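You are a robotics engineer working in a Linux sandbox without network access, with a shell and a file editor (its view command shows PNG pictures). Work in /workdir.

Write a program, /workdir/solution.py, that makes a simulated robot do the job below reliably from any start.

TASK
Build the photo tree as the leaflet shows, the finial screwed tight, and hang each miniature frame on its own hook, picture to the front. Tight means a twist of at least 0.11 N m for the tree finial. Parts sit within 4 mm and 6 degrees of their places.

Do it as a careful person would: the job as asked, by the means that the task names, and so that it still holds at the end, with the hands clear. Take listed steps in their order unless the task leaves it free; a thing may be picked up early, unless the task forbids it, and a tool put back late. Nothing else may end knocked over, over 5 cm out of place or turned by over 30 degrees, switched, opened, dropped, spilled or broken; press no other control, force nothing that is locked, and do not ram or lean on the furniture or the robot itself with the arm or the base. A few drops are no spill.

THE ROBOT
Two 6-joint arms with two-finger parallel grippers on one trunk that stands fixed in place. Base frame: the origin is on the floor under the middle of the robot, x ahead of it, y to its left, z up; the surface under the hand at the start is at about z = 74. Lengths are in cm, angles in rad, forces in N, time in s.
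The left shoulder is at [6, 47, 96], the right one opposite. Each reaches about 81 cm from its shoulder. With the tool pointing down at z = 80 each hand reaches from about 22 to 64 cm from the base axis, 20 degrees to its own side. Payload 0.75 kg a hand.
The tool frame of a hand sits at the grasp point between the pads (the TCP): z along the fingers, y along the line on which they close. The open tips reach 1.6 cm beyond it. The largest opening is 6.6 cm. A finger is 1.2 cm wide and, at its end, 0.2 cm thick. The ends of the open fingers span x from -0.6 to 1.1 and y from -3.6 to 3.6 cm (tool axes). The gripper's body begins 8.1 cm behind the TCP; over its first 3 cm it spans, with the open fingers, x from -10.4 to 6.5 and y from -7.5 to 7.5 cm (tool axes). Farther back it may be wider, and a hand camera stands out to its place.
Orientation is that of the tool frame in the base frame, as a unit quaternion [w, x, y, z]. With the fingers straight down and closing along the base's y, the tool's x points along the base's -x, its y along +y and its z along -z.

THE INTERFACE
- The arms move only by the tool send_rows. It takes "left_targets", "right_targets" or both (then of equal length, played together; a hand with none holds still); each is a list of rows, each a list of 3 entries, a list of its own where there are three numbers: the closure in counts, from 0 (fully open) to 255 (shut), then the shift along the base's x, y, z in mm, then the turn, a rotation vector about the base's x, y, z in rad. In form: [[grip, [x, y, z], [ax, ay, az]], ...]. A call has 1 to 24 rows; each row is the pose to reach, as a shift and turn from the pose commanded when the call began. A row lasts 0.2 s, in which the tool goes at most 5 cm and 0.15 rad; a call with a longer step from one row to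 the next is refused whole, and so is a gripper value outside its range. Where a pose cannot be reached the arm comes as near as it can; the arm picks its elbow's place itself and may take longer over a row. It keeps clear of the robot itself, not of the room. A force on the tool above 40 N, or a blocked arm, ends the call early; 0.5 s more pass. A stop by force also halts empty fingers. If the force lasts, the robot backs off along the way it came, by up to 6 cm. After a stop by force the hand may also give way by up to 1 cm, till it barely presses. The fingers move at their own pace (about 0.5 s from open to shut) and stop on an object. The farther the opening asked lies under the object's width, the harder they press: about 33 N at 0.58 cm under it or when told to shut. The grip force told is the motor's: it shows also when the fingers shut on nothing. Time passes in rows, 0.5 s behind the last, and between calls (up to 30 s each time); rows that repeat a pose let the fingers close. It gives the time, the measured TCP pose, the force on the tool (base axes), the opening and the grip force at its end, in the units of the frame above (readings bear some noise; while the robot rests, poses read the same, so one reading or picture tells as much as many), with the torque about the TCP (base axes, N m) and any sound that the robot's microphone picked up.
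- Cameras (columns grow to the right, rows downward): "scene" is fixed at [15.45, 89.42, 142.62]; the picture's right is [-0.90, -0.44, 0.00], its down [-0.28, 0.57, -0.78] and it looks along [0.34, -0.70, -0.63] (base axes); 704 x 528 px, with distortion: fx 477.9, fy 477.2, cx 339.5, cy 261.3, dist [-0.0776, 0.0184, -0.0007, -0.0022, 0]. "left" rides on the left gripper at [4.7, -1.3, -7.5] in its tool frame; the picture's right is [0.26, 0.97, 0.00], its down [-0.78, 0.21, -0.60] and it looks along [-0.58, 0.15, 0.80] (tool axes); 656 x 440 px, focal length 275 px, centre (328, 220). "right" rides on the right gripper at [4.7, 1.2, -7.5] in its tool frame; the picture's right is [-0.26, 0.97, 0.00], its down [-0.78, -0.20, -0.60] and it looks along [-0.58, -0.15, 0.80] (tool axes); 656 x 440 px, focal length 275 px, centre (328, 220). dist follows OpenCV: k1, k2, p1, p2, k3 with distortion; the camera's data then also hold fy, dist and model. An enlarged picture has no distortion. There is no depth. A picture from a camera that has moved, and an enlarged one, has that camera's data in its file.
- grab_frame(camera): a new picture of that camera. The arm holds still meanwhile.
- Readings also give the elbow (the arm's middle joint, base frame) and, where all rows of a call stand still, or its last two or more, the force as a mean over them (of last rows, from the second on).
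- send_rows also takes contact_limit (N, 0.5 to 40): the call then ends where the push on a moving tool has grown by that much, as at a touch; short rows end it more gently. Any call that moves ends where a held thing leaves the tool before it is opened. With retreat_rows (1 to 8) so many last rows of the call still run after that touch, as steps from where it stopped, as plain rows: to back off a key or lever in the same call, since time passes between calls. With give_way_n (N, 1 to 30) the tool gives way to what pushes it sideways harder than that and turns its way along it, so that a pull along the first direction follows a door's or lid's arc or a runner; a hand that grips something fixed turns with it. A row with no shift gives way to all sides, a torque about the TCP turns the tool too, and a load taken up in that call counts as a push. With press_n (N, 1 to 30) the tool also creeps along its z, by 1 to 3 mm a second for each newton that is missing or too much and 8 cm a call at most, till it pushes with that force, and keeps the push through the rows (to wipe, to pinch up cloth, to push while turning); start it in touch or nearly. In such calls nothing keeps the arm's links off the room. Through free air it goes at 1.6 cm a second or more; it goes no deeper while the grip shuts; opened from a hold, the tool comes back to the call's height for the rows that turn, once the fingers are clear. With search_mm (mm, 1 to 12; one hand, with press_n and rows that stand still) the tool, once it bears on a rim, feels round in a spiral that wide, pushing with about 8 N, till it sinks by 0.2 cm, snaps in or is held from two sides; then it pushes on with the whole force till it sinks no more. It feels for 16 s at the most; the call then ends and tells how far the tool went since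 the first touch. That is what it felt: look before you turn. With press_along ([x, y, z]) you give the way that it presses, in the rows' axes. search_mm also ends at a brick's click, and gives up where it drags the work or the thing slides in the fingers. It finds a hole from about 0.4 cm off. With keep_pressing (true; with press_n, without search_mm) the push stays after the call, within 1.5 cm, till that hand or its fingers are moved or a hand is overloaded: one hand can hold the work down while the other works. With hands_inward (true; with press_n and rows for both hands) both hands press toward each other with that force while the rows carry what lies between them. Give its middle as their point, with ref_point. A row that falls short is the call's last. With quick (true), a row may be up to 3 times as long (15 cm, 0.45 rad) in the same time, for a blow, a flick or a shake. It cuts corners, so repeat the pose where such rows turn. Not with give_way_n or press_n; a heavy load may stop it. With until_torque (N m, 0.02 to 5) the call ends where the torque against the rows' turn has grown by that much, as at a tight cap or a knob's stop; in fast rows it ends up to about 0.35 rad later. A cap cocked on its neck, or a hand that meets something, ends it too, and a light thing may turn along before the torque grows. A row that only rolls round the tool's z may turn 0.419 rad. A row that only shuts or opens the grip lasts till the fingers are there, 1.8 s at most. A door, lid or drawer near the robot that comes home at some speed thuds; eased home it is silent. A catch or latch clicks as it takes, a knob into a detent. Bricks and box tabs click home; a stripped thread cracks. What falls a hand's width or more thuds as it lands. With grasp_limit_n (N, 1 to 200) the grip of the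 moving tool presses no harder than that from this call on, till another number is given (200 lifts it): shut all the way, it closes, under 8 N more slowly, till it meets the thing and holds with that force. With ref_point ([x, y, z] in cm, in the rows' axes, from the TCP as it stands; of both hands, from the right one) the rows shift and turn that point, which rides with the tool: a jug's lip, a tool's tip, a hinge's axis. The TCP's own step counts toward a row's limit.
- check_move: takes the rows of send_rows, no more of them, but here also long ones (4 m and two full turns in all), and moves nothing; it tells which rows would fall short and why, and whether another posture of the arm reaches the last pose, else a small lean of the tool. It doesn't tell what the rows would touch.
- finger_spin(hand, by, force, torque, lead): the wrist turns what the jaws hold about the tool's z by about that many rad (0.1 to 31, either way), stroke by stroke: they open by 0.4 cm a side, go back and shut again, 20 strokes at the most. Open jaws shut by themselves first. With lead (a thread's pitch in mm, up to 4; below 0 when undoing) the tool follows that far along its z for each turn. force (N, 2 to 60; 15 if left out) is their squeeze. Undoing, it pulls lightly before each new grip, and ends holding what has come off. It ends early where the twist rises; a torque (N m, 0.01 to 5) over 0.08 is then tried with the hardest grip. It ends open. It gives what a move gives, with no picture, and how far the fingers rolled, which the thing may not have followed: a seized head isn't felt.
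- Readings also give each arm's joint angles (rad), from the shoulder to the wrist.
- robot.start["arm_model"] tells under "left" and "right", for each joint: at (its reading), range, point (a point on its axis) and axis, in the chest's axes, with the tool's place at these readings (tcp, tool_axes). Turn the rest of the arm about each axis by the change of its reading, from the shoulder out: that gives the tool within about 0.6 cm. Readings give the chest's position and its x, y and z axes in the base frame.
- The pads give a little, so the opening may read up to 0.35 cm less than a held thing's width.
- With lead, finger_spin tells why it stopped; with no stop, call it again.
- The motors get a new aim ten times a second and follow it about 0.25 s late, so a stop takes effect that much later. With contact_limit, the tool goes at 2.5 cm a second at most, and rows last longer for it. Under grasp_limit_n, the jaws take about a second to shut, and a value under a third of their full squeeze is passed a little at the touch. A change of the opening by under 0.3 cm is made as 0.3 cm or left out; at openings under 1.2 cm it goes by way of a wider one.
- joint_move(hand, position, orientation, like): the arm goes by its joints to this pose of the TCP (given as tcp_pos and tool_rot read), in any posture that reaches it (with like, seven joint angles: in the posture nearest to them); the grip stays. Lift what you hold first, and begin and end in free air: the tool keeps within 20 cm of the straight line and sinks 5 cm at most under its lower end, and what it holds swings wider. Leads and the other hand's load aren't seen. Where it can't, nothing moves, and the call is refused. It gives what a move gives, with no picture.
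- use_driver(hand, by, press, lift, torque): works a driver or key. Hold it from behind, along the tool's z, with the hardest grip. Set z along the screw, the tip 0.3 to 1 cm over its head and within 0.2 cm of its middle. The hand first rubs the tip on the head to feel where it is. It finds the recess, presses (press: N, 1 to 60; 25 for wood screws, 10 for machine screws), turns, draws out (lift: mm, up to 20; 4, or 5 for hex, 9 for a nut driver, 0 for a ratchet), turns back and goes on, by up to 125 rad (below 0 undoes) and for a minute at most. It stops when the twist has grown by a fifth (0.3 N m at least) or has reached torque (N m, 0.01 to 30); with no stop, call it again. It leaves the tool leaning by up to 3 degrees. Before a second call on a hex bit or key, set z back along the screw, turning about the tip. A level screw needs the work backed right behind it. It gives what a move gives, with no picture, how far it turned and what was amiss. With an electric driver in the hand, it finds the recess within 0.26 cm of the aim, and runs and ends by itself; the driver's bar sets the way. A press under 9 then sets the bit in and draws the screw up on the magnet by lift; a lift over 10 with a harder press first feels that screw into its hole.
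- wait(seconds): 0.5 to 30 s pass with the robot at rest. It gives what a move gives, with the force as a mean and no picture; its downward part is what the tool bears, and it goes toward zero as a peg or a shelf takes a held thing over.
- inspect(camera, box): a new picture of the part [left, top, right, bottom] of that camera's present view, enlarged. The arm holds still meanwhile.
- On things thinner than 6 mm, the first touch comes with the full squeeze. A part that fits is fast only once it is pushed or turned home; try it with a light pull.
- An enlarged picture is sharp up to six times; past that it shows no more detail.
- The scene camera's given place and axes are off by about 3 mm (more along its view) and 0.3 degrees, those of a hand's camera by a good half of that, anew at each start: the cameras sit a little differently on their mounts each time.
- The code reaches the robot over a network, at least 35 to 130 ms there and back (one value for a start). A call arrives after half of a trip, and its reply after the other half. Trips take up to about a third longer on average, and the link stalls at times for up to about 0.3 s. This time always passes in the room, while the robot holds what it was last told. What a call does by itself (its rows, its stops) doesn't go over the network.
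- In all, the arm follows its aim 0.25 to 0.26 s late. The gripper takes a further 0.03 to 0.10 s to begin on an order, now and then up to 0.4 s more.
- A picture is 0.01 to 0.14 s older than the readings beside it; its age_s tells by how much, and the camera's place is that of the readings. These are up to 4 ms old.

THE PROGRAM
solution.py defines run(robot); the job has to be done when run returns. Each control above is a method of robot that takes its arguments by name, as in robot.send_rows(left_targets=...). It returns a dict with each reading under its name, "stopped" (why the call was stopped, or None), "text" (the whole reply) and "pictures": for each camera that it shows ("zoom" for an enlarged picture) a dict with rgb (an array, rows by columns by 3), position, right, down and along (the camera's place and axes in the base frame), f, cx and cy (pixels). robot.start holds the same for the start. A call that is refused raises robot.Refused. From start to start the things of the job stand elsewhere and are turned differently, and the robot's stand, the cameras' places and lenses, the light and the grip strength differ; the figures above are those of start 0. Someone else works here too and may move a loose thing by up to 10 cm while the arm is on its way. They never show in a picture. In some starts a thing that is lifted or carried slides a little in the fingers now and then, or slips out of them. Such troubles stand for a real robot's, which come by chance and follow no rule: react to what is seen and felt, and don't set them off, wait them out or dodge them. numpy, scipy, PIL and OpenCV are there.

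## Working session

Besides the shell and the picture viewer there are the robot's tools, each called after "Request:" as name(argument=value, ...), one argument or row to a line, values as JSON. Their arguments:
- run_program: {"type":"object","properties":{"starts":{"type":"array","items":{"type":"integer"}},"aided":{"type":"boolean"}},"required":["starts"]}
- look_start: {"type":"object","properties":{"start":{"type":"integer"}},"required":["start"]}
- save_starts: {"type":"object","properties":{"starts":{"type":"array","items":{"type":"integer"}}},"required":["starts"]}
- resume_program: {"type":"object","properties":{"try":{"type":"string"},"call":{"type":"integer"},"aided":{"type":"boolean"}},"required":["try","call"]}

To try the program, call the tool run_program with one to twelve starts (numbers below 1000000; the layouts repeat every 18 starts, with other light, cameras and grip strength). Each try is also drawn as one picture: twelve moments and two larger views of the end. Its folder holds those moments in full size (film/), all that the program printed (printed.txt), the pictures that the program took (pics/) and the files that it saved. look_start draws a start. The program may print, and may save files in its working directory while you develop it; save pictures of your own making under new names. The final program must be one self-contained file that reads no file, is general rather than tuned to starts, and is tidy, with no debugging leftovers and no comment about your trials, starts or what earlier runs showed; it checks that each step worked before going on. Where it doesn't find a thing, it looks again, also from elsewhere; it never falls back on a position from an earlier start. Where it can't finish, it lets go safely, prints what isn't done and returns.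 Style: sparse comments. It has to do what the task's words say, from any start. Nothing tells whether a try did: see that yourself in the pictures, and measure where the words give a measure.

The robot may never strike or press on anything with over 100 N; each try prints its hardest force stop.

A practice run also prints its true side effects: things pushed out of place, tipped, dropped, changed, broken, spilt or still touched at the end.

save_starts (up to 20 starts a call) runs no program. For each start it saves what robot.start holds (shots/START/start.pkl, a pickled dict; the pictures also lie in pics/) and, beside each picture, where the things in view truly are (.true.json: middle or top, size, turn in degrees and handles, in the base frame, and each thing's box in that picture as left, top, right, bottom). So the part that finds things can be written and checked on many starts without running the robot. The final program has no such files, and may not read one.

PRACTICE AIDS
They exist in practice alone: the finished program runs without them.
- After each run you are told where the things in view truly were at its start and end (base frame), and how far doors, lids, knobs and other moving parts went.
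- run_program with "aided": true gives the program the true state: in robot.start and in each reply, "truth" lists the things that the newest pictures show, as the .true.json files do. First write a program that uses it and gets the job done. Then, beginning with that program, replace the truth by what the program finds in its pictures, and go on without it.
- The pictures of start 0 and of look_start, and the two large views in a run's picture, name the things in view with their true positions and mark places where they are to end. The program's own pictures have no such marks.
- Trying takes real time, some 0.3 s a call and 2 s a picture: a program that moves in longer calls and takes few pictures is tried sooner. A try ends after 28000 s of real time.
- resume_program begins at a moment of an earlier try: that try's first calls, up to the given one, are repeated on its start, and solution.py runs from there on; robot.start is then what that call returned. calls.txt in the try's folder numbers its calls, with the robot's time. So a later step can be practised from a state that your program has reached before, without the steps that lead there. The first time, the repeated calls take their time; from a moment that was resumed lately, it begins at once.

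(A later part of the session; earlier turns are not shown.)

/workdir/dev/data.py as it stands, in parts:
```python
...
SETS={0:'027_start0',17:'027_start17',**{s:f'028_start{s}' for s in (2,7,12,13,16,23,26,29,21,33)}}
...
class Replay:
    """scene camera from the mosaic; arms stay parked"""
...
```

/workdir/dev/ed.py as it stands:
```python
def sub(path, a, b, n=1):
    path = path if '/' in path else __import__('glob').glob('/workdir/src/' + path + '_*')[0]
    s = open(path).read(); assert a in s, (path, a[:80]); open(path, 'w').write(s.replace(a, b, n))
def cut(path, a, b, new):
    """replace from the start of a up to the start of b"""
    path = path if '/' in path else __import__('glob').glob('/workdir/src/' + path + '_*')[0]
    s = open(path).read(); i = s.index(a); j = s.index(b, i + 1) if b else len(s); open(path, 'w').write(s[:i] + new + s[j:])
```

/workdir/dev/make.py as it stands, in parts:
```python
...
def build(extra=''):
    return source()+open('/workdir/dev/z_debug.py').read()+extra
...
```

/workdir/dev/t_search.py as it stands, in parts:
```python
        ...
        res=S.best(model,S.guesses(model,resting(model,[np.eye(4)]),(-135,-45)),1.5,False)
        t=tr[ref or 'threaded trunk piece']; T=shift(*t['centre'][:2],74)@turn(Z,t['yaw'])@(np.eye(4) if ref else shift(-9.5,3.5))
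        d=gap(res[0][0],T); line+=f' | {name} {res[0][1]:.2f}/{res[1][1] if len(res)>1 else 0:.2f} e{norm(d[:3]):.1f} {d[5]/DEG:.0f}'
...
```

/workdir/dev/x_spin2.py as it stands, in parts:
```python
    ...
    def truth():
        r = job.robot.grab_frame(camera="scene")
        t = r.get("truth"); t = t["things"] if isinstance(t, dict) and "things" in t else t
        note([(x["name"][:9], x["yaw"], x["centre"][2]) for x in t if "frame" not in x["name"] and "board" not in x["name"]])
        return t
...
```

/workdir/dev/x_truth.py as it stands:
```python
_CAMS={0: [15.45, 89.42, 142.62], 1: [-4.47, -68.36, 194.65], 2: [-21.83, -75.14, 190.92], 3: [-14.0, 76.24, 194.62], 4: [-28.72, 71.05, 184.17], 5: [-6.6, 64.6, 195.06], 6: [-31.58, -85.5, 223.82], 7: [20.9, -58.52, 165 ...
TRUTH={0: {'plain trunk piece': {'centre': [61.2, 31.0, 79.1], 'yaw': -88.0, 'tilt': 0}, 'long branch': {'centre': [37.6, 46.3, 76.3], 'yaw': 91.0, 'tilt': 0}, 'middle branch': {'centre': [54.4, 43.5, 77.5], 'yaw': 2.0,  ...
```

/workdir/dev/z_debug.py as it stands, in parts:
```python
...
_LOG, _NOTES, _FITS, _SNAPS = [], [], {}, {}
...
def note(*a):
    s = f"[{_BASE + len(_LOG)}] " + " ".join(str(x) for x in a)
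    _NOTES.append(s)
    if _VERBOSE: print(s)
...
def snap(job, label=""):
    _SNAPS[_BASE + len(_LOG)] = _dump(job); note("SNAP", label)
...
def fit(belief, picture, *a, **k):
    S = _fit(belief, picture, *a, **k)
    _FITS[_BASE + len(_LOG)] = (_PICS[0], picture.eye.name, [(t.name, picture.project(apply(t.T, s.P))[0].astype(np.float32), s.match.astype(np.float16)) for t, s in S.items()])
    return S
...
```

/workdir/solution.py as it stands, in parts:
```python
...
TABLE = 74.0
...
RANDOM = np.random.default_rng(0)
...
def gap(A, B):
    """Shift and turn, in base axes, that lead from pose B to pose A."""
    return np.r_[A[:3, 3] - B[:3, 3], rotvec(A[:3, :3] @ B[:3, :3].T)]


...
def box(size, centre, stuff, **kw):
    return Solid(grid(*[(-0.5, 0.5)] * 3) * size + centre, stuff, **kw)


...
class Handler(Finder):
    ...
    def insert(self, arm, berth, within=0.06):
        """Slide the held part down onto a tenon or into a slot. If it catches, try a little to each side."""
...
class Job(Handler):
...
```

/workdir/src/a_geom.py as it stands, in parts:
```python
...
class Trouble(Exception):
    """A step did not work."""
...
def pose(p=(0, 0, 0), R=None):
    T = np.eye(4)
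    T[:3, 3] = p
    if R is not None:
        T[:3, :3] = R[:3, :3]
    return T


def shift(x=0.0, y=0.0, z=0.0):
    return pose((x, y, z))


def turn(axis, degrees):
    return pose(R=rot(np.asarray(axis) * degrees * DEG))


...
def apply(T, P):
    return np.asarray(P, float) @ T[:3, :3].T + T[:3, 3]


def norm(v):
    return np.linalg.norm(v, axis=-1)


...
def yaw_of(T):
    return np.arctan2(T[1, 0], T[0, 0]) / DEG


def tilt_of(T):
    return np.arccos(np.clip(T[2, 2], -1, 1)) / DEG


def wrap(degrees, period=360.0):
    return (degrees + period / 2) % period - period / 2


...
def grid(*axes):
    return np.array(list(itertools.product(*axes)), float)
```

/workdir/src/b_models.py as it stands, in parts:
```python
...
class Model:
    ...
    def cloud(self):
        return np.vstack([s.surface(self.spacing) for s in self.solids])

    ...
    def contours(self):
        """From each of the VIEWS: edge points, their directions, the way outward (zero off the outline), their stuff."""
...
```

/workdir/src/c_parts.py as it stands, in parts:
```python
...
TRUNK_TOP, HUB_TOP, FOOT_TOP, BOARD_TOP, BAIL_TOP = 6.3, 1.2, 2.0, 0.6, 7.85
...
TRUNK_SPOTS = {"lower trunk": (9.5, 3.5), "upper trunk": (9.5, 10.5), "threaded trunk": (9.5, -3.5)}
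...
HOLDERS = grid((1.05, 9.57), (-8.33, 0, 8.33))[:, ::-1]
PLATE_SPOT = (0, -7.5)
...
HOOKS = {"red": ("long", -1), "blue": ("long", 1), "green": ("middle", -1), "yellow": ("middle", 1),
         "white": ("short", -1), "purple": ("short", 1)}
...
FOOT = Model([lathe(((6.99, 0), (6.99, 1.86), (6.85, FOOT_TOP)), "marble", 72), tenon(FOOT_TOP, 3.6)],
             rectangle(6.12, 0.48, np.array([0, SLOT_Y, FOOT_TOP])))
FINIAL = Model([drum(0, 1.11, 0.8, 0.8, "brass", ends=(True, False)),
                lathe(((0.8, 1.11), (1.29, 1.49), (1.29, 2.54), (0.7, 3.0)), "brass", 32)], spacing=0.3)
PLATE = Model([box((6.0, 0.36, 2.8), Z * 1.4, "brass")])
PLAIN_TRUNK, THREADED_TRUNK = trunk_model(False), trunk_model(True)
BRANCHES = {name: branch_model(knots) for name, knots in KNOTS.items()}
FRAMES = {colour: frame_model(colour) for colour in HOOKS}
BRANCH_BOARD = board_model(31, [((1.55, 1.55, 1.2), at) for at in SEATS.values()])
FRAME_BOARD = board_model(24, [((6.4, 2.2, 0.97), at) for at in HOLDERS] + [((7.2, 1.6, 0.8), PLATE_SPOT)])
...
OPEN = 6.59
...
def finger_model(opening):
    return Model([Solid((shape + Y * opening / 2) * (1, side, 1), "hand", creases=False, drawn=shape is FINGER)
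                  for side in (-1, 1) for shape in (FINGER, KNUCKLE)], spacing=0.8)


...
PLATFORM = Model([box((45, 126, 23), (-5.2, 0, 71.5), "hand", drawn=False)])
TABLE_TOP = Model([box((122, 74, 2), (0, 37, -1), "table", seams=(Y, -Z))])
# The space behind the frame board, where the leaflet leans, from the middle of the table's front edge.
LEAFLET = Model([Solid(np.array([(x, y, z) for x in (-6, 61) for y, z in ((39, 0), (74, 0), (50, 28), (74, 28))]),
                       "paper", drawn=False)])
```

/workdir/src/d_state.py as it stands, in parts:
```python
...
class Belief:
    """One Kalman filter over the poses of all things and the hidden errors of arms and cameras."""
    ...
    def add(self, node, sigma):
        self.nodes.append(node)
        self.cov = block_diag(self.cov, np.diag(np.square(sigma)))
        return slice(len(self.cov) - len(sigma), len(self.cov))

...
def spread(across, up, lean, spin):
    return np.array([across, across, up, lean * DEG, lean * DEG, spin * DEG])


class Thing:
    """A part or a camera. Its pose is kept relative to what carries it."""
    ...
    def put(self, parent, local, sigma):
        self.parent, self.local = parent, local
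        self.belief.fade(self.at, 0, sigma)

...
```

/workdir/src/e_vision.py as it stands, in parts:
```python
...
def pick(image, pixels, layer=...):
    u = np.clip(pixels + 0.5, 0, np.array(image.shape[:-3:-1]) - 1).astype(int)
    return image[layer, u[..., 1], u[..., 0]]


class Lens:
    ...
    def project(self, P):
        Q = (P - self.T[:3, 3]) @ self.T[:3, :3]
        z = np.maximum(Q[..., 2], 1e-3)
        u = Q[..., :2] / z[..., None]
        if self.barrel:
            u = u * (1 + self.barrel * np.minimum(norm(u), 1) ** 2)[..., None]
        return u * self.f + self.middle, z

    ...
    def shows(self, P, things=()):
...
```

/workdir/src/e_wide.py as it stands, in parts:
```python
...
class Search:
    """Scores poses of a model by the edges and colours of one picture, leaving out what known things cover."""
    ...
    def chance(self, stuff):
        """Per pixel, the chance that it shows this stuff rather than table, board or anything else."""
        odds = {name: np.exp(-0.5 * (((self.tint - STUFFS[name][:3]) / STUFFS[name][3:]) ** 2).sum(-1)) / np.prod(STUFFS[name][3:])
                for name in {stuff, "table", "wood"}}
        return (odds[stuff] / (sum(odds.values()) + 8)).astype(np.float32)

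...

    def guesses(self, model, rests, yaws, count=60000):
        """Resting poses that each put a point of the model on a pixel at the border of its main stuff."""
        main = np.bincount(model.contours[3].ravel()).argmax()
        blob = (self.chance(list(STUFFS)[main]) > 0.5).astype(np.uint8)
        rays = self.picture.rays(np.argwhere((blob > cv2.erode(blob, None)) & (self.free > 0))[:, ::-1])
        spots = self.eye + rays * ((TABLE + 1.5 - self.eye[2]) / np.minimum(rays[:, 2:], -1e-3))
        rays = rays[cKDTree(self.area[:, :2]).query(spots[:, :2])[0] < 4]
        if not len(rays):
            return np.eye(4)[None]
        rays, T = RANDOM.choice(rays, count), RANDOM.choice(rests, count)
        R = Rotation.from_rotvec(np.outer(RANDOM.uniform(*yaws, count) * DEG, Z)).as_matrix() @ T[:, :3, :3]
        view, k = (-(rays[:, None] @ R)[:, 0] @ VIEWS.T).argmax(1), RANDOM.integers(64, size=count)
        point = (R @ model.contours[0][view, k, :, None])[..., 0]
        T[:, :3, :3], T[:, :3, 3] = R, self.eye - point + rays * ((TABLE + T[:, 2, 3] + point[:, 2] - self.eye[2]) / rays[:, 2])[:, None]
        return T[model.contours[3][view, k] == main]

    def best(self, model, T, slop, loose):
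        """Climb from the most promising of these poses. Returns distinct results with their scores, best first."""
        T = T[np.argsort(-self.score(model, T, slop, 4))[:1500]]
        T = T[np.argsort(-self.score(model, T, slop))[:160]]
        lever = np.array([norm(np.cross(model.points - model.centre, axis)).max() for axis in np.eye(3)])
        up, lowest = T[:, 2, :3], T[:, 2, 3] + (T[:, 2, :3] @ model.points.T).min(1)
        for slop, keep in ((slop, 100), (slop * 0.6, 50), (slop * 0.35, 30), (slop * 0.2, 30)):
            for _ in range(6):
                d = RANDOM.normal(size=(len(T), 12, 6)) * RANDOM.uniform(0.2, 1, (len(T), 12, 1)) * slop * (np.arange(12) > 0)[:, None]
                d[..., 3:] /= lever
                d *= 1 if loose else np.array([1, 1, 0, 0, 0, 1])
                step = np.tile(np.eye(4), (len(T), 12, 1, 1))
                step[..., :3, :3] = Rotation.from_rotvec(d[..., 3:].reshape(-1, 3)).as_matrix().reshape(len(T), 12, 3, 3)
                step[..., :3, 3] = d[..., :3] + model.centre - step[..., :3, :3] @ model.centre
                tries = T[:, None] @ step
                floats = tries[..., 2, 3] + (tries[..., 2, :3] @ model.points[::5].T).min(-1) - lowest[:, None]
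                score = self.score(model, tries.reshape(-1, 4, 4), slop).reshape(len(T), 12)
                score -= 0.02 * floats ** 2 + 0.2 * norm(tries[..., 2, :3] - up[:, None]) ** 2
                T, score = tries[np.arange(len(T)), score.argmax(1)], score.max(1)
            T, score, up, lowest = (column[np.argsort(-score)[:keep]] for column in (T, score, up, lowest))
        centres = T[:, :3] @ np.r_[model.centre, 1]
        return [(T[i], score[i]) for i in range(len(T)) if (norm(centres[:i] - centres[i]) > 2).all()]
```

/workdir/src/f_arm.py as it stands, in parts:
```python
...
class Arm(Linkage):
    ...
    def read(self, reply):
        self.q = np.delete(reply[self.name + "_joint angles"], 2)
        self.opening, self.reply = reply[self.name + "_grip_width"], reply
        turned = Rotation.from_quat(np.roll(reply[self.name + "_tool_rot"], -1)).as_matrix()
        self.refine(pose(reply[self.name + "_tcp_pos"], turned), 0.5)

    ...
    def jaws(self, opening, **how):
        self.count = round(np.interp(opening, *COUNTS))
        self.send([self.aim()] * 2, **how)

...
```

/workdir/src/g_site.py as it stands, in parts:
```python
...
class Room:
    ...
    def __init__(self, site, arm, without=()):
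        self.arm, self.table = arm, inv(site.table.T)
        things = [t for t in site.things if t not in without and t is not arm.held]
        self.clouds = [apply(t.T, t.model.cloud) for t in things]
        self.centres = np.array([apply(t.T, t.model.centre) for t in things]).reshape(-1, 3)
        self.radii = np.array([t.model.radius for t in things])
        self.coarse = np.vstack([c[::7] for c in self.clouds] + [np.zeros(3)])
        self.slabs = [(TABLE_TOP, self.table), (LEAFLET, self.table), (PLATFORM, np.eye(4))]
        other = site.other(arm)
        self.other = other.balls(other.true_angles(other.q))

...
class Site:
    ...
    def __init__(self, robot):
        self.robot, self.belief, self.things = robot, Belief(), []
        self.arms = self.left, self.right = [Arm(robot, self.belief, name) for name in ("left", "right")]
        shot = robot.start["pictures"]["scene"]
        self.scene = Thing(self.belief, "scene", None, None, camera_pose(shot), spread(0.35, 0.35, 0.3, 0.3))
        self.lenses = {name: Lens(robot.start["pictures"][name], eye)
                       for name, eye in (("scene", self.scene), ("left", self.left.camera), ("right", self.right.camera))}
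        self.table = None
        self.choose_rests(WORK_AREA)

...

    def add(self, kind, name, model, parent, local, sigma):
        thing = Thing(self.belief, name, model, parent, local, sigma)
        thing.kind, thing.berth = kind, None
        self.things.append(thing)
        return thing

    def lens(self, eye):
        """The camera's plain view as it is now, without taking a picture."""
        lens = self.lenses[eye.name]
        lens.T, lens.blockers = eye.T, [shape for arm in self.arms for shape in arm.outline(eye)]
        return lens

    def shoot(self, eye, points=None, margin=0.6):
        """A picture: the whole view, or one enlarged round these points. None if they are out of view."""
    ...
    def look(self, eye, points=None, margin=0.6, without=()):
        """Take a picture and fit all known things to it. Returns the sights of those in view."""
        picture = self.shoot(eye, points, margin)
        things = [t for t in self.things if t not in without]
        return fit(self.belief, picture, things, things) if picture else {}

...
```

```bash
cd /workdir; python3 - <<'EOF'
import sys; sys.path.insert(0,'dev')
from ed import *
cut('/workdir/src/e_wide.py','    def best(self',None,'''
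def climb(searches, model, T, slop, loose):
    """Improve the most promising of these poses. Returns those at distinct places with their scores, best first."""
    def rate(poses, slop, every=1):
        return np.mean([search.score(model, poses, slop, every) for search in searches], 0)

    T = T[np.argsort(-rate(T, slop, 4))[:1200]]
    T = T[np.argsort(-rate(T, slop))[:100]]
    lever = np.array([norm(np.cross(model.points - model.centre, axis)).max() for axis in np.eye(3)])
    up, lowest = T[:, 2, :3], T[:, 2, 3] + (T[:, 2, :3] @ model.points[::5].T).min(1)
    for slop, keep in ((slop, 50), (slop * 0.6, 25), (slop * 0.35, 20), (slop * 0.2, 20)):
        for _ in range(7):
            d = RANDOM.normal(size=(len(T), 12, 6)) * np.linspace(0, slop, 12)[:, None] / np.r_[1, 1, 1, lever]
            d *= 1 if loose else np.array([1, 1, 0, 0, 0, 1])
            step = np.tile(np.eye(4), (len(T), 12, 1, 1))
            step[..., :3, :3] = Rotation.from_rotvec(d[..., 3:].reshape(-1, 3)).as_matrix().reshape(len(T), 12, 3, 3)
            step[..., :3, 3] = d[..., :3] + model.centre - step[..., :3, :3] @ model.centre
            tries = T[:, None] @ step
            floats = tries[..., 2, 3] + (tries[..., 2, :3] @ model.points[::5].T).min(-1) - lowest[:, None]
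            score = rate(tries.reshape(-1, 4, 4), slop).reshape(len(T), 12)
            score -= 0.01 * floats ** 2 + 0.15 * norm(tries[..., 2, :3] - up[:, None]) ** 2
            T, score = tries[np.arange(len(T)), score.argmax(1)], score.max(1)
        T, score, up, lowest = (column[np.argsort(-score)[:keep]] for column in (T, score, up, lowest))
    centres = T[:, :3] @ np.r_[model.centre, 1]
    return [(T[i], score[i]) for i in range(len(T)) if (norm(centres[:i] - centres[i]) > 2).all()]


''')
sub('/workdir/src/e_wide.py','''    def guesses(self, model, rests, yaws, count=60000):
        """Resting poses that each put a point of the model on a pixel at the border of its main stuff."""''','''    def guesses(self, model, rests, yaws, count):
        """These resting poses, turned and moved so that a point of the outline meets the border of a patch of its stuff."""''')
sub('/workdir/src/e_wide.py','''            return np.eye(4)[None]
''','''            return np.array(rests)
''')
sub('/workdir/src/e_wide.py','''        return T[model.contours[3][view, k] == main]
''','''        return T[model.contours[3][view, k] == main]

''') if 0 else None
sub('g','''        self.slabs = [(TABLE_TOP, self.table), ''','''        self.slabs = [(TABLE_TOP, shift(z=-10 * bool(site.lost)) @ self.table), ''')
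sub('g','''self.robot, self.belief, self.things = robot, Belief(), []''','''self.robot, self.belief, self.things, self.lost = robot, Belief(), [], []''')
sub('g','''        self.table = None
''','''        self.table = Thing(self.belief, "table", None, None, pose((20, 0, TABLE)) @ turn(Z, -90), np.zeros(6))
''')
cut('g','    def add(self, kind','    def lens(self','''    def add(self, kind, name, model):
        """A thing whose place is not known yet."""
        thing = Thing(self.belief, name, model, None, np.eye(4), np.zeros(6))
        thing.kind, thing.berth = kind, None
        self.lost.append(thing)
        return thing

    def lose(self, thing):
        if thing in self.things:
            self.things.remove(thing)
            self.lost.append(thing)

    def place(self, thing, parent, local, sigma, berth=None):
        thing.put(parent, local, sigma)
        thing.berth = berth
        if thing in self.lost:
            self.lost.remove(thing)
            self.things.append(thing)

''')
sub('c','''TABLE_TOP = Model([box((122, 74, 2), (0, 37, -1), "table", seams=(Y, -Z))])''','''TABLE_TOP = Model([box((122, 74, 14), (0, 37, -7), "table", drawn=False)])''')
sub('c','''"paper", drawn=False''','''"mark", drawn=False''')
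EOF
cat > src/i_find.py <<'EOF'
# ---------------------------------------------------------------- finding things

RESTING = {"board": [np.eye(4)], "foot": [np.eye(4)],
           "trunk": [np.eye(4)] + [turn(X, 90) @ turn(Z, a) for a in (0, 30, 60)],
           "branch": [turn(X, a) for a in (0, 61, -113, 180)],
           "finial": [turn(X, a) for a in (0, 72, 90, 140, 180)],
           "frame": [turn(X, a) for a in (0, 90, -90)] + [turn(Y, a) for a in (90, -90)],
           "plate": [turn(X, a) for a in (0, -90)]}
TABLE_AREA = grid(range(24, 78, 2), range(-58, 66, 2), [TABLE + 2])


def patch(point, radius):
    return TABLE_AREA[norm(TABLE_AREA[:, :2] - point[:2]) < radius]


def outline_of(thing):
    return apply(thing.T, thing.model.points)


class Finder(Site):
    def __init__(self, robot):
        super().__init__(robot)
        self.branch_board = self.add("board", "branch board", BRANCH_BOARD)
        self.frame_board = self.add("board", "frame board", FRAME_BOARD)
        self.foot = self.add("foot", "foot", FOOT)
        kit = [("trunk", name, THREADED_TRUNK if name == "threaded trunk" else PLAIN_TRUNK) for name in TRUNK_SPOTS]
        kit += [("frame", *item) for item in FRAMES.items()] + [("branch", *item) for item in BRANCHES.items()]
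        self.parts = {name: self.add(kind, name, model) for kind, name, model in kit + [("plate", "plate", PLATE), ("finial", "finial", FINIAL)]}
        self.parts["foot"] = self.foot

    def search(self, eye, area, margin=2):
        """A picture of the area, ready to be searched. None if the camera sees too little of it."""
        if not eye or self.lens(eye).shows(area).sum() < min(0.3 * len(area), 20):
            return None
        picture = self.shoot(eye, area, margin)
        fit(self.belief, picture, self.things, self.things)
        return Search(picture, self.things, area) if picture.shows(area).any() else None

    def views(self, area):
        """Searches of the area: from the scene camera, then piece by piece from the hands."""
        for arm in self.arms:
            self.park(arm)
        yield self.search(self.scene, area)
        while len(area):
            target = area[(cdist(area, area) < 12).sum(1).argmax()]
            yield self.search(self.gaze(target, 30), patch(target, 18))
            area = area[norm(area - target) > 12]

    def candidates(self, thing, searches, rests, slop, count):
        model, loose = thing.model, thing.kind not in ("board", "foot")
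        rests = [shift(z=0.6 * loose - (model.points @ R[2, :3]).min()) @ R for R in rests]
        guesses = [search.guesses(model, rests, (0, 360) if loose else (-140, -40), count) for search in searches]
        return climb(searches, model, np.concatenate(guesses), slop, loose)

    def locate(self, thing, areas=(), berths=()):
        """Find a thing: at one of these berths, in one of these areas, or else anywhere on the table."""
        self.lose(thing)
        for area in [*areas, TABLE_AREA]:
            for search in filter(None, self.views(area)):
                slop = 0.5 + thing.model.radius / 20
                found = self.candidates(thing, [search], RESTING[thing.kind], slop, 60000)
                if berths:
                    found += climb([search], thing.model, np.array([berth.T for berth in berths]), 0.4, True)
                for T, score in sorted(found, key=lambda option: -option[1])[:3]:
                    note("candidate", thing.name, np.round(T[:3, 3], 1), f"{score:.2f}", search.picture.eye.name)  #D
                    if score > 0.5 and self.pin_down(thing, T, berths):
                        return
        raise Trouble(f"the {thing.name} is nowhere to be seen")

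    def pin_down(self, thing, T, berths):
        """Look closely where the thing seems to be, from two sides if possible, and settle on its pose."""
        model, centre = thing.model, apply(T, thing.model.centre)
        area = np.vstack([apply(T, model.cloud[::9]), patch(centre, min(model.radius, 5) + 1)])
        searches = [self.search(self.scene, area)]
        if thing.kind != "board" or not searches[0]:
            searches.append(self.search(self.gaze(centre, 20 + model.radius / 2), area))
        searches = list(filter(None, searches))
        if not searches:
            return False
        slop = 0.3 + model.radius / 30
        found = [self.candidates(thing, searches, [R], slop, 12000)[0] for R in RESTING[thing.kind]]
        found += climb(searches, model, np.array([T] * 20 + [berth.T for berth in berths] * 5), slop, thing.kind not in ("board", "foot"))
        note("rests", [f"{tilt_of(T):.0f}:{score:.2f}" for T, score in found], len(searches))  #D
        T, score = max(found, key=lambda option: option[1])
        if score < 0.58 or (thing.kind == "board" and not self.stock(thing, T, searches[0])):
            return False
        self.place(thing, None, T, spread(0.3, 0.3, 4, 4) if thing.kind not in ("board", "foot") else spread(0.5, 0.02, 0.05, 3))
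        for berth in berths:
            d = gap(T, berth.T)
            if norm(d[:3]) < 0.8 and (norm(d[3:]) < 0.25 or (thing.kind == "finial" and tilt_of(T) < 15)):
                self.place(thing, berth.owner, berth.seat, spread(0.15, 0.3, 2, 4), berth)
        for search in searches:
            seen = fit(self.belief, search.picture, self.things, self.things)
            note("pinned", thing.name, np.round(apply(thing.T, model.centre), 1), f"{yaw_of(thing.T):.0f} {tilt_of(thing.T):.0f}", thing in seen and f"{seen[thing].match.mean():.2f}")  #D
        return True

    def stock(self, board, T, search):
        """Place the parts that are seen standing on the board at this pose. Tells whether there are enough of them."""
        if board is self.branch_board:
            names, spots = list(TRUNK_SPOTS), list(TRUNK_SPOTS.values())
        else:
            names, spots = [*HOOKS, "plate"], [*HOLDERS, PLATE_SPOT]
        parts = [self.parts[name] for name in names if self.parts[name] in self.lost]
        seats = np.array([shift(*at, BOARD_TOP) for at in spots])
        scores = np.array([search.score(part.model, T @ seats, 0.3) for part in parts]).reshape(-1, len(seats))
        pairs = [(i, k) for i, k in zip(*linear_sum_assignment(-scores)) if scores[i, k] > 0.45]
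        note("stock", np.round(scores[linear_sum_assignment(-scores)], 2), [(parts[i].name, int(k)) for i, k in pairs])  #D
        if board.local[2, 3] == 0 and len(pairs) < len(seats) / 2:
            return False
        for i, k in pairs:
            self.place(parts[i], board, seats[k], spread(0.1, 0.02, 0.4, 1.5))
        return True

    def calibrate(self, arm, target):
        """Learn the arm's errors from two views of known things, and its camera's from the fingers."""
        for heading, opening in ((-20 * arm.side, OPEN), (-70 * arm.side, 2.0)):
            if self.gaze(target, 21, [arm], heading):
                arm.jaws(opening)
                self.look(arm.camera)
                arm.fingers.model = finger_model(arm.opening)
                picture = self.shoot(arm.camera, apply(arm.T, grid([0.3], (-opening / 2 - 0.8, opening / 2 + 0.8), (1.6, -1.5))))
                picture.blockers = []
                fit(self.belief, picture, [arm.fingers], [arm.fingers])
                seen = self.look(arm.camera)
                note("calibrated", {t.name[:6]: f"{s.match.mean():.2f}" for t, s in seen.items()}, np.round(arm.error[:6] * 1000))  #D

    def find_edge(self):
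        """Measure where the table begins in front of the foot."""
        y, xs = self.foot.T[1, 3], np.arange(18, self.foot.T[0, 3] - 7, 0.25)
        area = grid(xs, y + np.arange(-12, 13), [TABLE])
        search = self.search(self.gaze(np.array([28, y, TABLE]), 30), area)
        if not search:
            raise Trouble("the table's edge cannot be seen")
        u = search.picture.project(area)[0]
        votes = ((pick(search.chance("table"), u) - 0.5) * pick(search.free, u)).reshape(len(xs), -1).sum(1)
        self.table.local[:2, 3] = xs[::-1][np.cumsum(votes[::-1]).argmax()], y
        note("edge", self.table.local[:2, 3], self.foot.T[:2, 3])  #D

    def survey(self):
        for board in (self.branch_board, self.frame_board):
            self.locate(board)
        self.calibrate(self.right, self.frame_board.T[:3, 3])
        self.calibrate(self.left, self.branch_board.T[:3, 3])
        self.locate(self.foot, [patch((self.branch_board.T + self.frame_board.T)[:3, 3] / 2, 20)])
        self.find_edge()
        for thing in list(self.lost):
            self.locate(thing)


EOF
cat > dev/x_survey.py <<'EOF'

def _script0(robot):
    job = Job(robot); job.survey(); snap(job, "surveyed")
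    t = TRUTH[LAYOUT(robot)]; out = []
    for name, key in (("foot", "tree foot"), ("long", "long branch"), ("middle", "middle branch"), ("short", "short branch"), ("finial", "tree finial"), ("threaded trunk", "threaded trunk piece"), ("white", "white miniature frame"), ("purple", "purple miniature frame")):
        p = job.parts[name]
        if key in t: out.append(f"{name[:4]} {norm(apply(p.T, p.model.centre) - t[key]['centre']):.1f} y{wrap(yaw_of(p.T) - t[key]['yaw']) * (name != 'finial'):.0f} t{tilt_of(p.T) - t[key]['tilt']:.0f}")
    print(" | ".join(out), "edge", round(job.table.T[0, 3] - t["tree foot"]["centre"][0], 1))
_run = _script0
def LAYOUT(robot):
    p = np.array(robot.start["pictures"]["scene"]["position"])
    return min(_CAMS, key=lambda k: norm(p - _CAMS[k])) % 18
EOF
cat > dev/t_survey.py <<'EOF'
import sys,time; sys.path.insert(0,'/workdir/dev')
from data import *
exec(build()); TRUTH={s:truth(s) for s in range(18)}; _VERBOSE=len(sys.argv)==2
class J(Finder):
    def park(s,a): a.read(s.robot.parked)
    def calibrate(s,*a): pass
    def gaze(s,*a): return None
    def find_edge(s): pass
for st in map(int,sys.argv[1:]) if sys.argv[1:] else SETS:
    r=Replay(st); job=J(r); t=TRUTH[st%18]; out=[]; t0=time.time(); _NOTES.clear()
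    for a in job.arms: job.park(a)
    try: job.survey()
    except Trouble as e: print(st,e)
    for name, key in (("foot", "tree foot"), ("long", "long branch"), ("middle", "middle branch"), ("short", "short branch"), ("finial", "tree finial"), ("threaded trunk", "threaded trunk piece"), ("white", "white miniature frame"), ("purple", "purple miniature frame")):
        p = job.parts[name]
        if key in t: out.append(f"{name[:4]} {norm(apply(p.T, p.model.centre) - t[key]['centre']):.1f} y{wrap(yaw_of(p.T) - t[key]['yaw']) * (name != 'finial'):.0f} t{tilt_of(p.T) - t[key]['tilt']:.0f}")
    print(st," | ".join(out),f'{time.time()-t0:.0f}s',r.shots,flush=True)
EOF
OMP_NUM_THREADS=1 timeout 570 python3 dev/t_survey.py 7 | sed 's/np.float64//g' | cut -c1-220
```

```text
[0] candidate branch board [44.9 35.6 74. ] 0.89 scene
[0] rests ['0:0.54', '0:0.54'] 1
7 the branch board is nowhere to be seen
7 foot 89.3 y90 t0 | long 101.2 y-178 t-61 | midd 98.8 y-6 t0 | shor 102.4 y-174 t0 | fini 86.6 y-0 t0 | thre 89.8 y84 t0 | whit 99.9 y93 t0 | purp 90.5 y93 t0 2s 2
```

```bash
cd /workdir; ls; wc -l src/*.py dev/*.py; cat src/a_geom.py src/b_models.py
```

```text
dev
pics
runs
shots
solution.py
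src
start0
   120 src/a_geom.py
   147 src/b_models.py
    96 src/c_parts.py
    78 src/d_state.py
   173 src/e_vision.py
   101 src/e_wide.py
   291 src/f_arm.py
   212 src/g_site.py
   168 src/h_plan.py
   149 src/i_find.py
   363 src/j_job.py
     4 dev/all_truth.py
    82 dev/b_models_old.py
    18 dev/calib_an.py
    11 dev/calls.py
    32 dev/colours.py
     7 dev/colours2.py
    18 dev/common.py
    37 dev/data.py
    31 dev/e1.py
    15 dev/e2.py
    33 dev/e3.py
    47 dev/e4.py
     7 dev/ed.py
    37 dev/fake.py
    49 dev/kin0.py
    47 dev/lib0.py
    24 dev/make.py
    23 dev/maps.py
    20 dev/mont.py
    14 dev/palm_view.py
    81 dev/parts0.py
    25 dev/pnp.py
    16 dev/servo_an.py
    25 dev/show.py
     8 dev/sites.py
    20 dev/t_search.py
    17 dev/t_survey.py
   137 dev/vis0.py
    11 dev/vis_check.py
    10 dev/viz.py
    25 dev/x_collect.py
    22 dev/x_flip.py
    14 dev/x_palm.py
    21 dev/x_servo.py
    15 dev/x_settle.py
    32 dev/x_spin.py
    19 dev/x_spin2.py
    12 dev/x_survey.py
     3 dev/x_truth.py
    64 dev/z_debug.py
  3031 total
"""Builds the photo tree with two soft arms, guided by fitting part models to camera edges."""
import itertools
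from functools import cached_property, lru_cache

import cv2
import numpy as np
from scipy.linalg import block_diag
from scipy.optimize import linear_sum_assignment, lsq_linear
from scipy.spatial import ConvexHull, cKDTree
from scipy.spatial.distance import cdist
from scipy.spatial.transform import Rotation

# Lengths are in cm. Poses are 4x4 matrices. A part's own axes: x right, y back, z up.
TABLE = 74.0
X, Y, Z = np.eye(3)
DEG = np.pi / 180
RANDOM = np.random.default_rng(0)


class Trouble(Exception):
    """A step did not work."""


class Stopped(Trouble):
    """The robot ended a move early."""


class Missing(Trouble):
    """A thing is not where it was thought to be."""


# ---------------------------------------------------------------- geometry

def rot(v):
    return cv2.Rodrigues(np.asarray(v, float))[0]


def rotvec(R):
    return Rotation.from_matrix(R[:3, :3]).as_rotvec()


def pose(p=(0, 0, 0), R=None):
    T = np.eye(4)
    T[:3, 3] = p
    if R is not None:
        T[:3, :3] = R[:3, :3]
    return T


def shift(x=0.0, y=0.0, z=0.0):
    return pose((x, y, z))


def turn(axis, degrees):
    return pose(R=rot(np.asarray(axis) * degrees * DEG))


def inv(T):
    return pose(-T[:3, :3].T @ T[:3, 3], T[:3, :3].T)


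def apply(T, P):
    return np.asarray(P, float) @ T[:3, :3].T + T[:3, 3]


def norm(v):
    return np.linalg.norm(v, axis=-1)


def unit(v):
    return v / (norm(v)[..., None] + 1e-12)


def gap(A, B):
    """Shift and turn, in base axes, that lead from pose B to pose A."""
    return np.r_[A[:3, 3] - B[:3, 3], rotvec(A[:3, :3] @ B[:3, :3].T)]


def nudged(T, d):
    return pose(T[:3, 3] + d[:3], rot(d[3:]) @ T[:3, :3])


def skew(v):
    return np.array([[0, -v[2], v[1]], [v[2], 0, -v[0]], [-v[1], v[0], 0]])


def adjoint(T):
    A = np.zeros((6, 6))
    A[:3, :3] = A[3:, 3:] = T[:3, :3]
    A[:3, 3:] = skew(T[:3, 3]) @ T[:3, :3]
    return A


def yaw_of(T):
    return np.arctan2(T[1, 0], T[0, 0]) / DEG


def tilt_of(T):
    return np.arccos(np.clip(T[2, 2], -1, 1)) / DEG


def wrap(degrees, period=360.0):
    return (degrees + period / 2) % period - period / 2


def levelled(T):
    return pose(T[:3, 3]) @ turn(Z, yaw_of(T))


def pointing(p, z, y=None):
    """A pose at p whose z axis runs along z, and whose y axis is as near to y as it can be."""
    z = unit(np.asarray(z, float))
    x = unit(np.cross(np.eye(3)[abs(z).argmin()] if y is None else y, z))
    return pose(p, np.c_[x, np.cross(z, x), z])


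def grid(*axes):
    return np.array(list(itertools.product(*axes)), float)


# ---------------------------------------------------------------- shapes

# Mean and spread of each stuff's brightness, redness and yellowness, taking the table as neutral.
STUFFS = {"mark": (-1.0, 0, 0, 0.6, 0.3, 0.3), "table": (-0.1, 0, 0, 0.3, 0.03, 0.04), "wood": (-0.42, 0.15, 0.25, 0.3, 0.04, 0.065),
          "marble": (0.1, -0.02, -0.11, 0.3, 0.03, 0.04), "bark": (-1.0, 0.28, 0.35, 0.22, 0.06, 0.08),
          "iron": (-1.05, -0.01, -0.02, 0.28, 0.07, 0.1), "brass": (-0.55, 0.23, 0.58, 0.3, 0.08, 0.16),
          "steel": (-0.4, -0.03, -0.12, 0.3, 0.04, 0.06), "hand": (-1.3, 0, -0.05, 0.4, 0.07, 0.1),
          "red": (-0.72, 0.75, 0.47, 0.3, 0.18, 0.12), "blue": (-0.69, -0.18, -0.67, 0.3, 0.1, 0.2),
          "green": (-0.73, -0.41, 0.19, 0.3, 0.15, 0.08), "yellow": (-0.48, 0.21, 0.71, 0.3, 0.05, 0.15),
          "white": (-0.05, -0.01, -0.08, 0.3, 0.03, 0.045), "purple": (-0.56, 0.25, -0.35, 0.3, 0.06, 0.15)}
VIEWS = np.array([(np.sqrt(1 - z * z) * np.cos(2.4 * i), np.sqrt(1 - z * z) * np.sin(2.4 * i), z)
                  for i, z in enumerate(np.linspace(-0.995, 0.995, 240))])


class Solid:
    """A convex piece. Edges of faces whose normal is in `seams` are joints, not outlines."""

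    def __init__(self, points, stuff, seams=(), creases=True, drawn=True):
        hull = ConvexHull(points)
        self.points, self.stuff = hull.points[hull.vertices], stuff
        self.triangles = hull.points[hull.simplices]
        self.planes = hull.equations[np.unique(hull.equations.round(4), axis=0, return_index=True)[1]]
        self.edges = []
        normals = hull.equations[:, :3]
        for i, k in itertools.product(range(len(normals) if drawn else 0), range(3)):
            j = hull.neighbors[i, k]
            bend = normals[i] @ normals[j]
            if j > i and bend < 0.9999 and all(max(normals[i] @ s, normals[j] @ s) < 0.999 for s in seams):
                a, b = hull.points[np.delete(hull.simplices[i], k)]
                self.edges.append(np.r_[a, b, normals[i], normals[j], creases and bend < 0.85])

    def surface(self, spacing):
        out = []
        for corners in self.triangles:
            n = int(norm(corners - np.roll(corners, 1, 0)).max() / spacing) + 1
            ij = np.array(np.triu_indices(n + 1)).T
            out.append(np.c_[ij[:, 0], ij[:, 1] - ij[:, 0], n - ij[:, 1]] / n @ corners)
        P = np.vstack([self.points] + out)
        return P[np.unique(np.floor(P / spacing), axis=0, return_index=True)[1]]


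def box(size, centre, stuff, **kw):
    return Solid(grid(*[(-0.5, 0.5)] * 3) * size + centre, stuff, **kw)


def rod(a, b, ra, rb, stuff, n=12, ends=(False, False), **kw):
    a, b = np.array(a, float), np.array(b, float)
    axis = unit(b - a)
    u = unit(np.cross(axis, Y if abs(axis[1]) < 0.9 else X))
    t = (np.arange(n) + 0.5) * 2 * np.pi / n
    ring = np.outer(np.cos(t), u) + np.outer(np.sin(t), np.cross(axis, u))
    seams = [s for s, shown in zip((-axis, axis), ends) if not shown]
    return Solid(np.vstack([a + ra * ring, b + rb * ring]), stuff, seams, **kw)


def wire(points, radius, stuff):
    return [rod(a, b, radius, radius, stuff) for a, b in zip(points, points[1:])]


def drum(z0, z1, r0, r1, stuff, n=32, ends=(True, True), **kw):
    return rod(Z * z0, Z * z1, r0, r1, stuff, n, ends, **kw)


def lathe(profile, stuff, n):
    t = np.arange(n) * 2 * np.pi / n
    return Solid(np.vstack([np.c_[r * np.cos(t), r * np.sin(t), np.full(n, z)] for r, z in profile]), stuff, creases=False)


def outline(corners, normal):
    """Edges drawn on a face, such as the rim of a hole."""
    corners = np.array(corners, float)
    return [np.r_[a, b, normal, normal, 1] for a, b in zip(corners, np.roll(corners, -1, 0))]


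def rectangle(w, d, centre, normal=Z):
    u, v = (X, Y) if abs(normal[2]) else (X, Z)
    corners = [centre + u * i * w / 2 + v * j * d / 2 for i, j in ((1, 1), (-1, 1), (-1, -1), (1, -1))]
    return outline(corners, normal)


class Model:
    def __init__(self, solids, marks=(), spacing=0.5):
        self.solids, self.spacing = solids, spacing
        E = np.array([e for s in solids for e in s.edges] + list(marks)).reshape(-1, 13)
        self.stuff = np.array([list(STUFFS).index(s.stuff) for s in solids for _ in s.edges] + [0] * len(marks), int)
        self.a, self.b, self.n1, self.n2, self.crease = E[:, :3], E[:, 3:6], E[:, 6:9], E[:, 9:12], E[:, 12] > 0
        self.points = np.vstack([s.points for s in solids])
        self.low, self.high = self.points.min(0), self.points.max(0)
        self.centre = (self.low + self.high) / 2
        self.radius = norm(self.points - self.centre).max()
        self.planes = np.vstack([s.planes for s in solids])
        self.first = np.cumsum([0] + [len(s.planes) for s in solids[:-1]])

    @cached_property
    def cloud(self):
        return np.vstack([s.surface(self.spacing) for s in self.solids])

    def edges_from(self, eye, step):
        """Points `step` rad apart on the edges that face the eye, with each one's direction and edge number."""
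        front1, front2 = (((eye - self.a) * n).sum(1) > 0 for n in (self.n1, self.n2))
        k = np.flatnonzero((front1 != front2) | (front1 & front2 & self.crease))
        along = self.b[k] - self.a[k]
        middle = self.a[k] + along / 2 - eye
        length = np.minimum(norm(np.cross(along, unit(middle))) / norm(middle), 800 * step) + 1e-9
        at = np.arange(step / 2, length.sum(), step)
        i = np.searchsorted(np.cumsum(length), at)
        return self.b[k[i]] - along[i] * ((np.cumsum(length)[i] - at) / length[i])[:, None], unit(along[i]), k[i]

    @cached_property
    def contours(self):
        """From each of the VIEWS: edge points, their directions, the way outward (zero off the outline), their stuff."""
        out = []
        for view in VIEWS:
            eye = self.centre + 100 * view
            P, along, edge = self.edges_from(eye, self.radius / 3000)
            k = np.flatnonzero(~self.hides(eye, P))
            k = k[np.linspace(0, len(k) - 1, 64).astype(int)]
            across = unit(np.cross(along[k], view))
            left, right = (self.hides(eye, 2 * (P[k] + side * across) - eye) for side in (-0.1, 0.1))
            out.append((P[k], along[k], across * (left * 1 - right)[:, None], self.stuff[edge[k]]))
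        return [np.array(column) for column in zip(*out)]

    def hides(self, eye, P, grow=0.0, skin=0.03):
        """Which points lie behind or in the model, as seen from the eye (all in the model's axes)."""
        ray = unit(P - eye)
        near = norm(np.cross(self.centre - eye, ray)) < self.radius + 2 * grow
        hidden = np.zeros(len(P), bool)
        if near.any():
            N = self.planes[:, :3]
            start = N @ eye + self.planes[:, 3] - grow + 0.012
            rate = ray[near] @ N.T
            t = -start / np.where(abs(rate) < 1e-9, 1e-9, rate)
            enter = np.maximum.reduceat(np.where(rate <= -1e-9, t, 0), self.first, 1)
            leave = np.minimum.reduceat(np.where(rate > -1e-9, t, 1e9), self.first, 1)
            reach = norm(P[near] - eye)[:, None] - skin
            hidden[near] = (enter < np.minimum(leave, reach)).any(1)
        return hidden

    def depth(self, P):
        """Roughly how far points lie outside the model (negative inside)."""
        return np.maximum.reduceat(P @ self.planes[:, :3].T + self.planes[:, 3], self.first, 1).min(1)

    def clearance(self, P, limit):
        near = ((P > self.low - limit) & (P < self.high + limit)).all(1)
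        return min(limit, self.depth(P[near]).min()) if near.any() else limit
```

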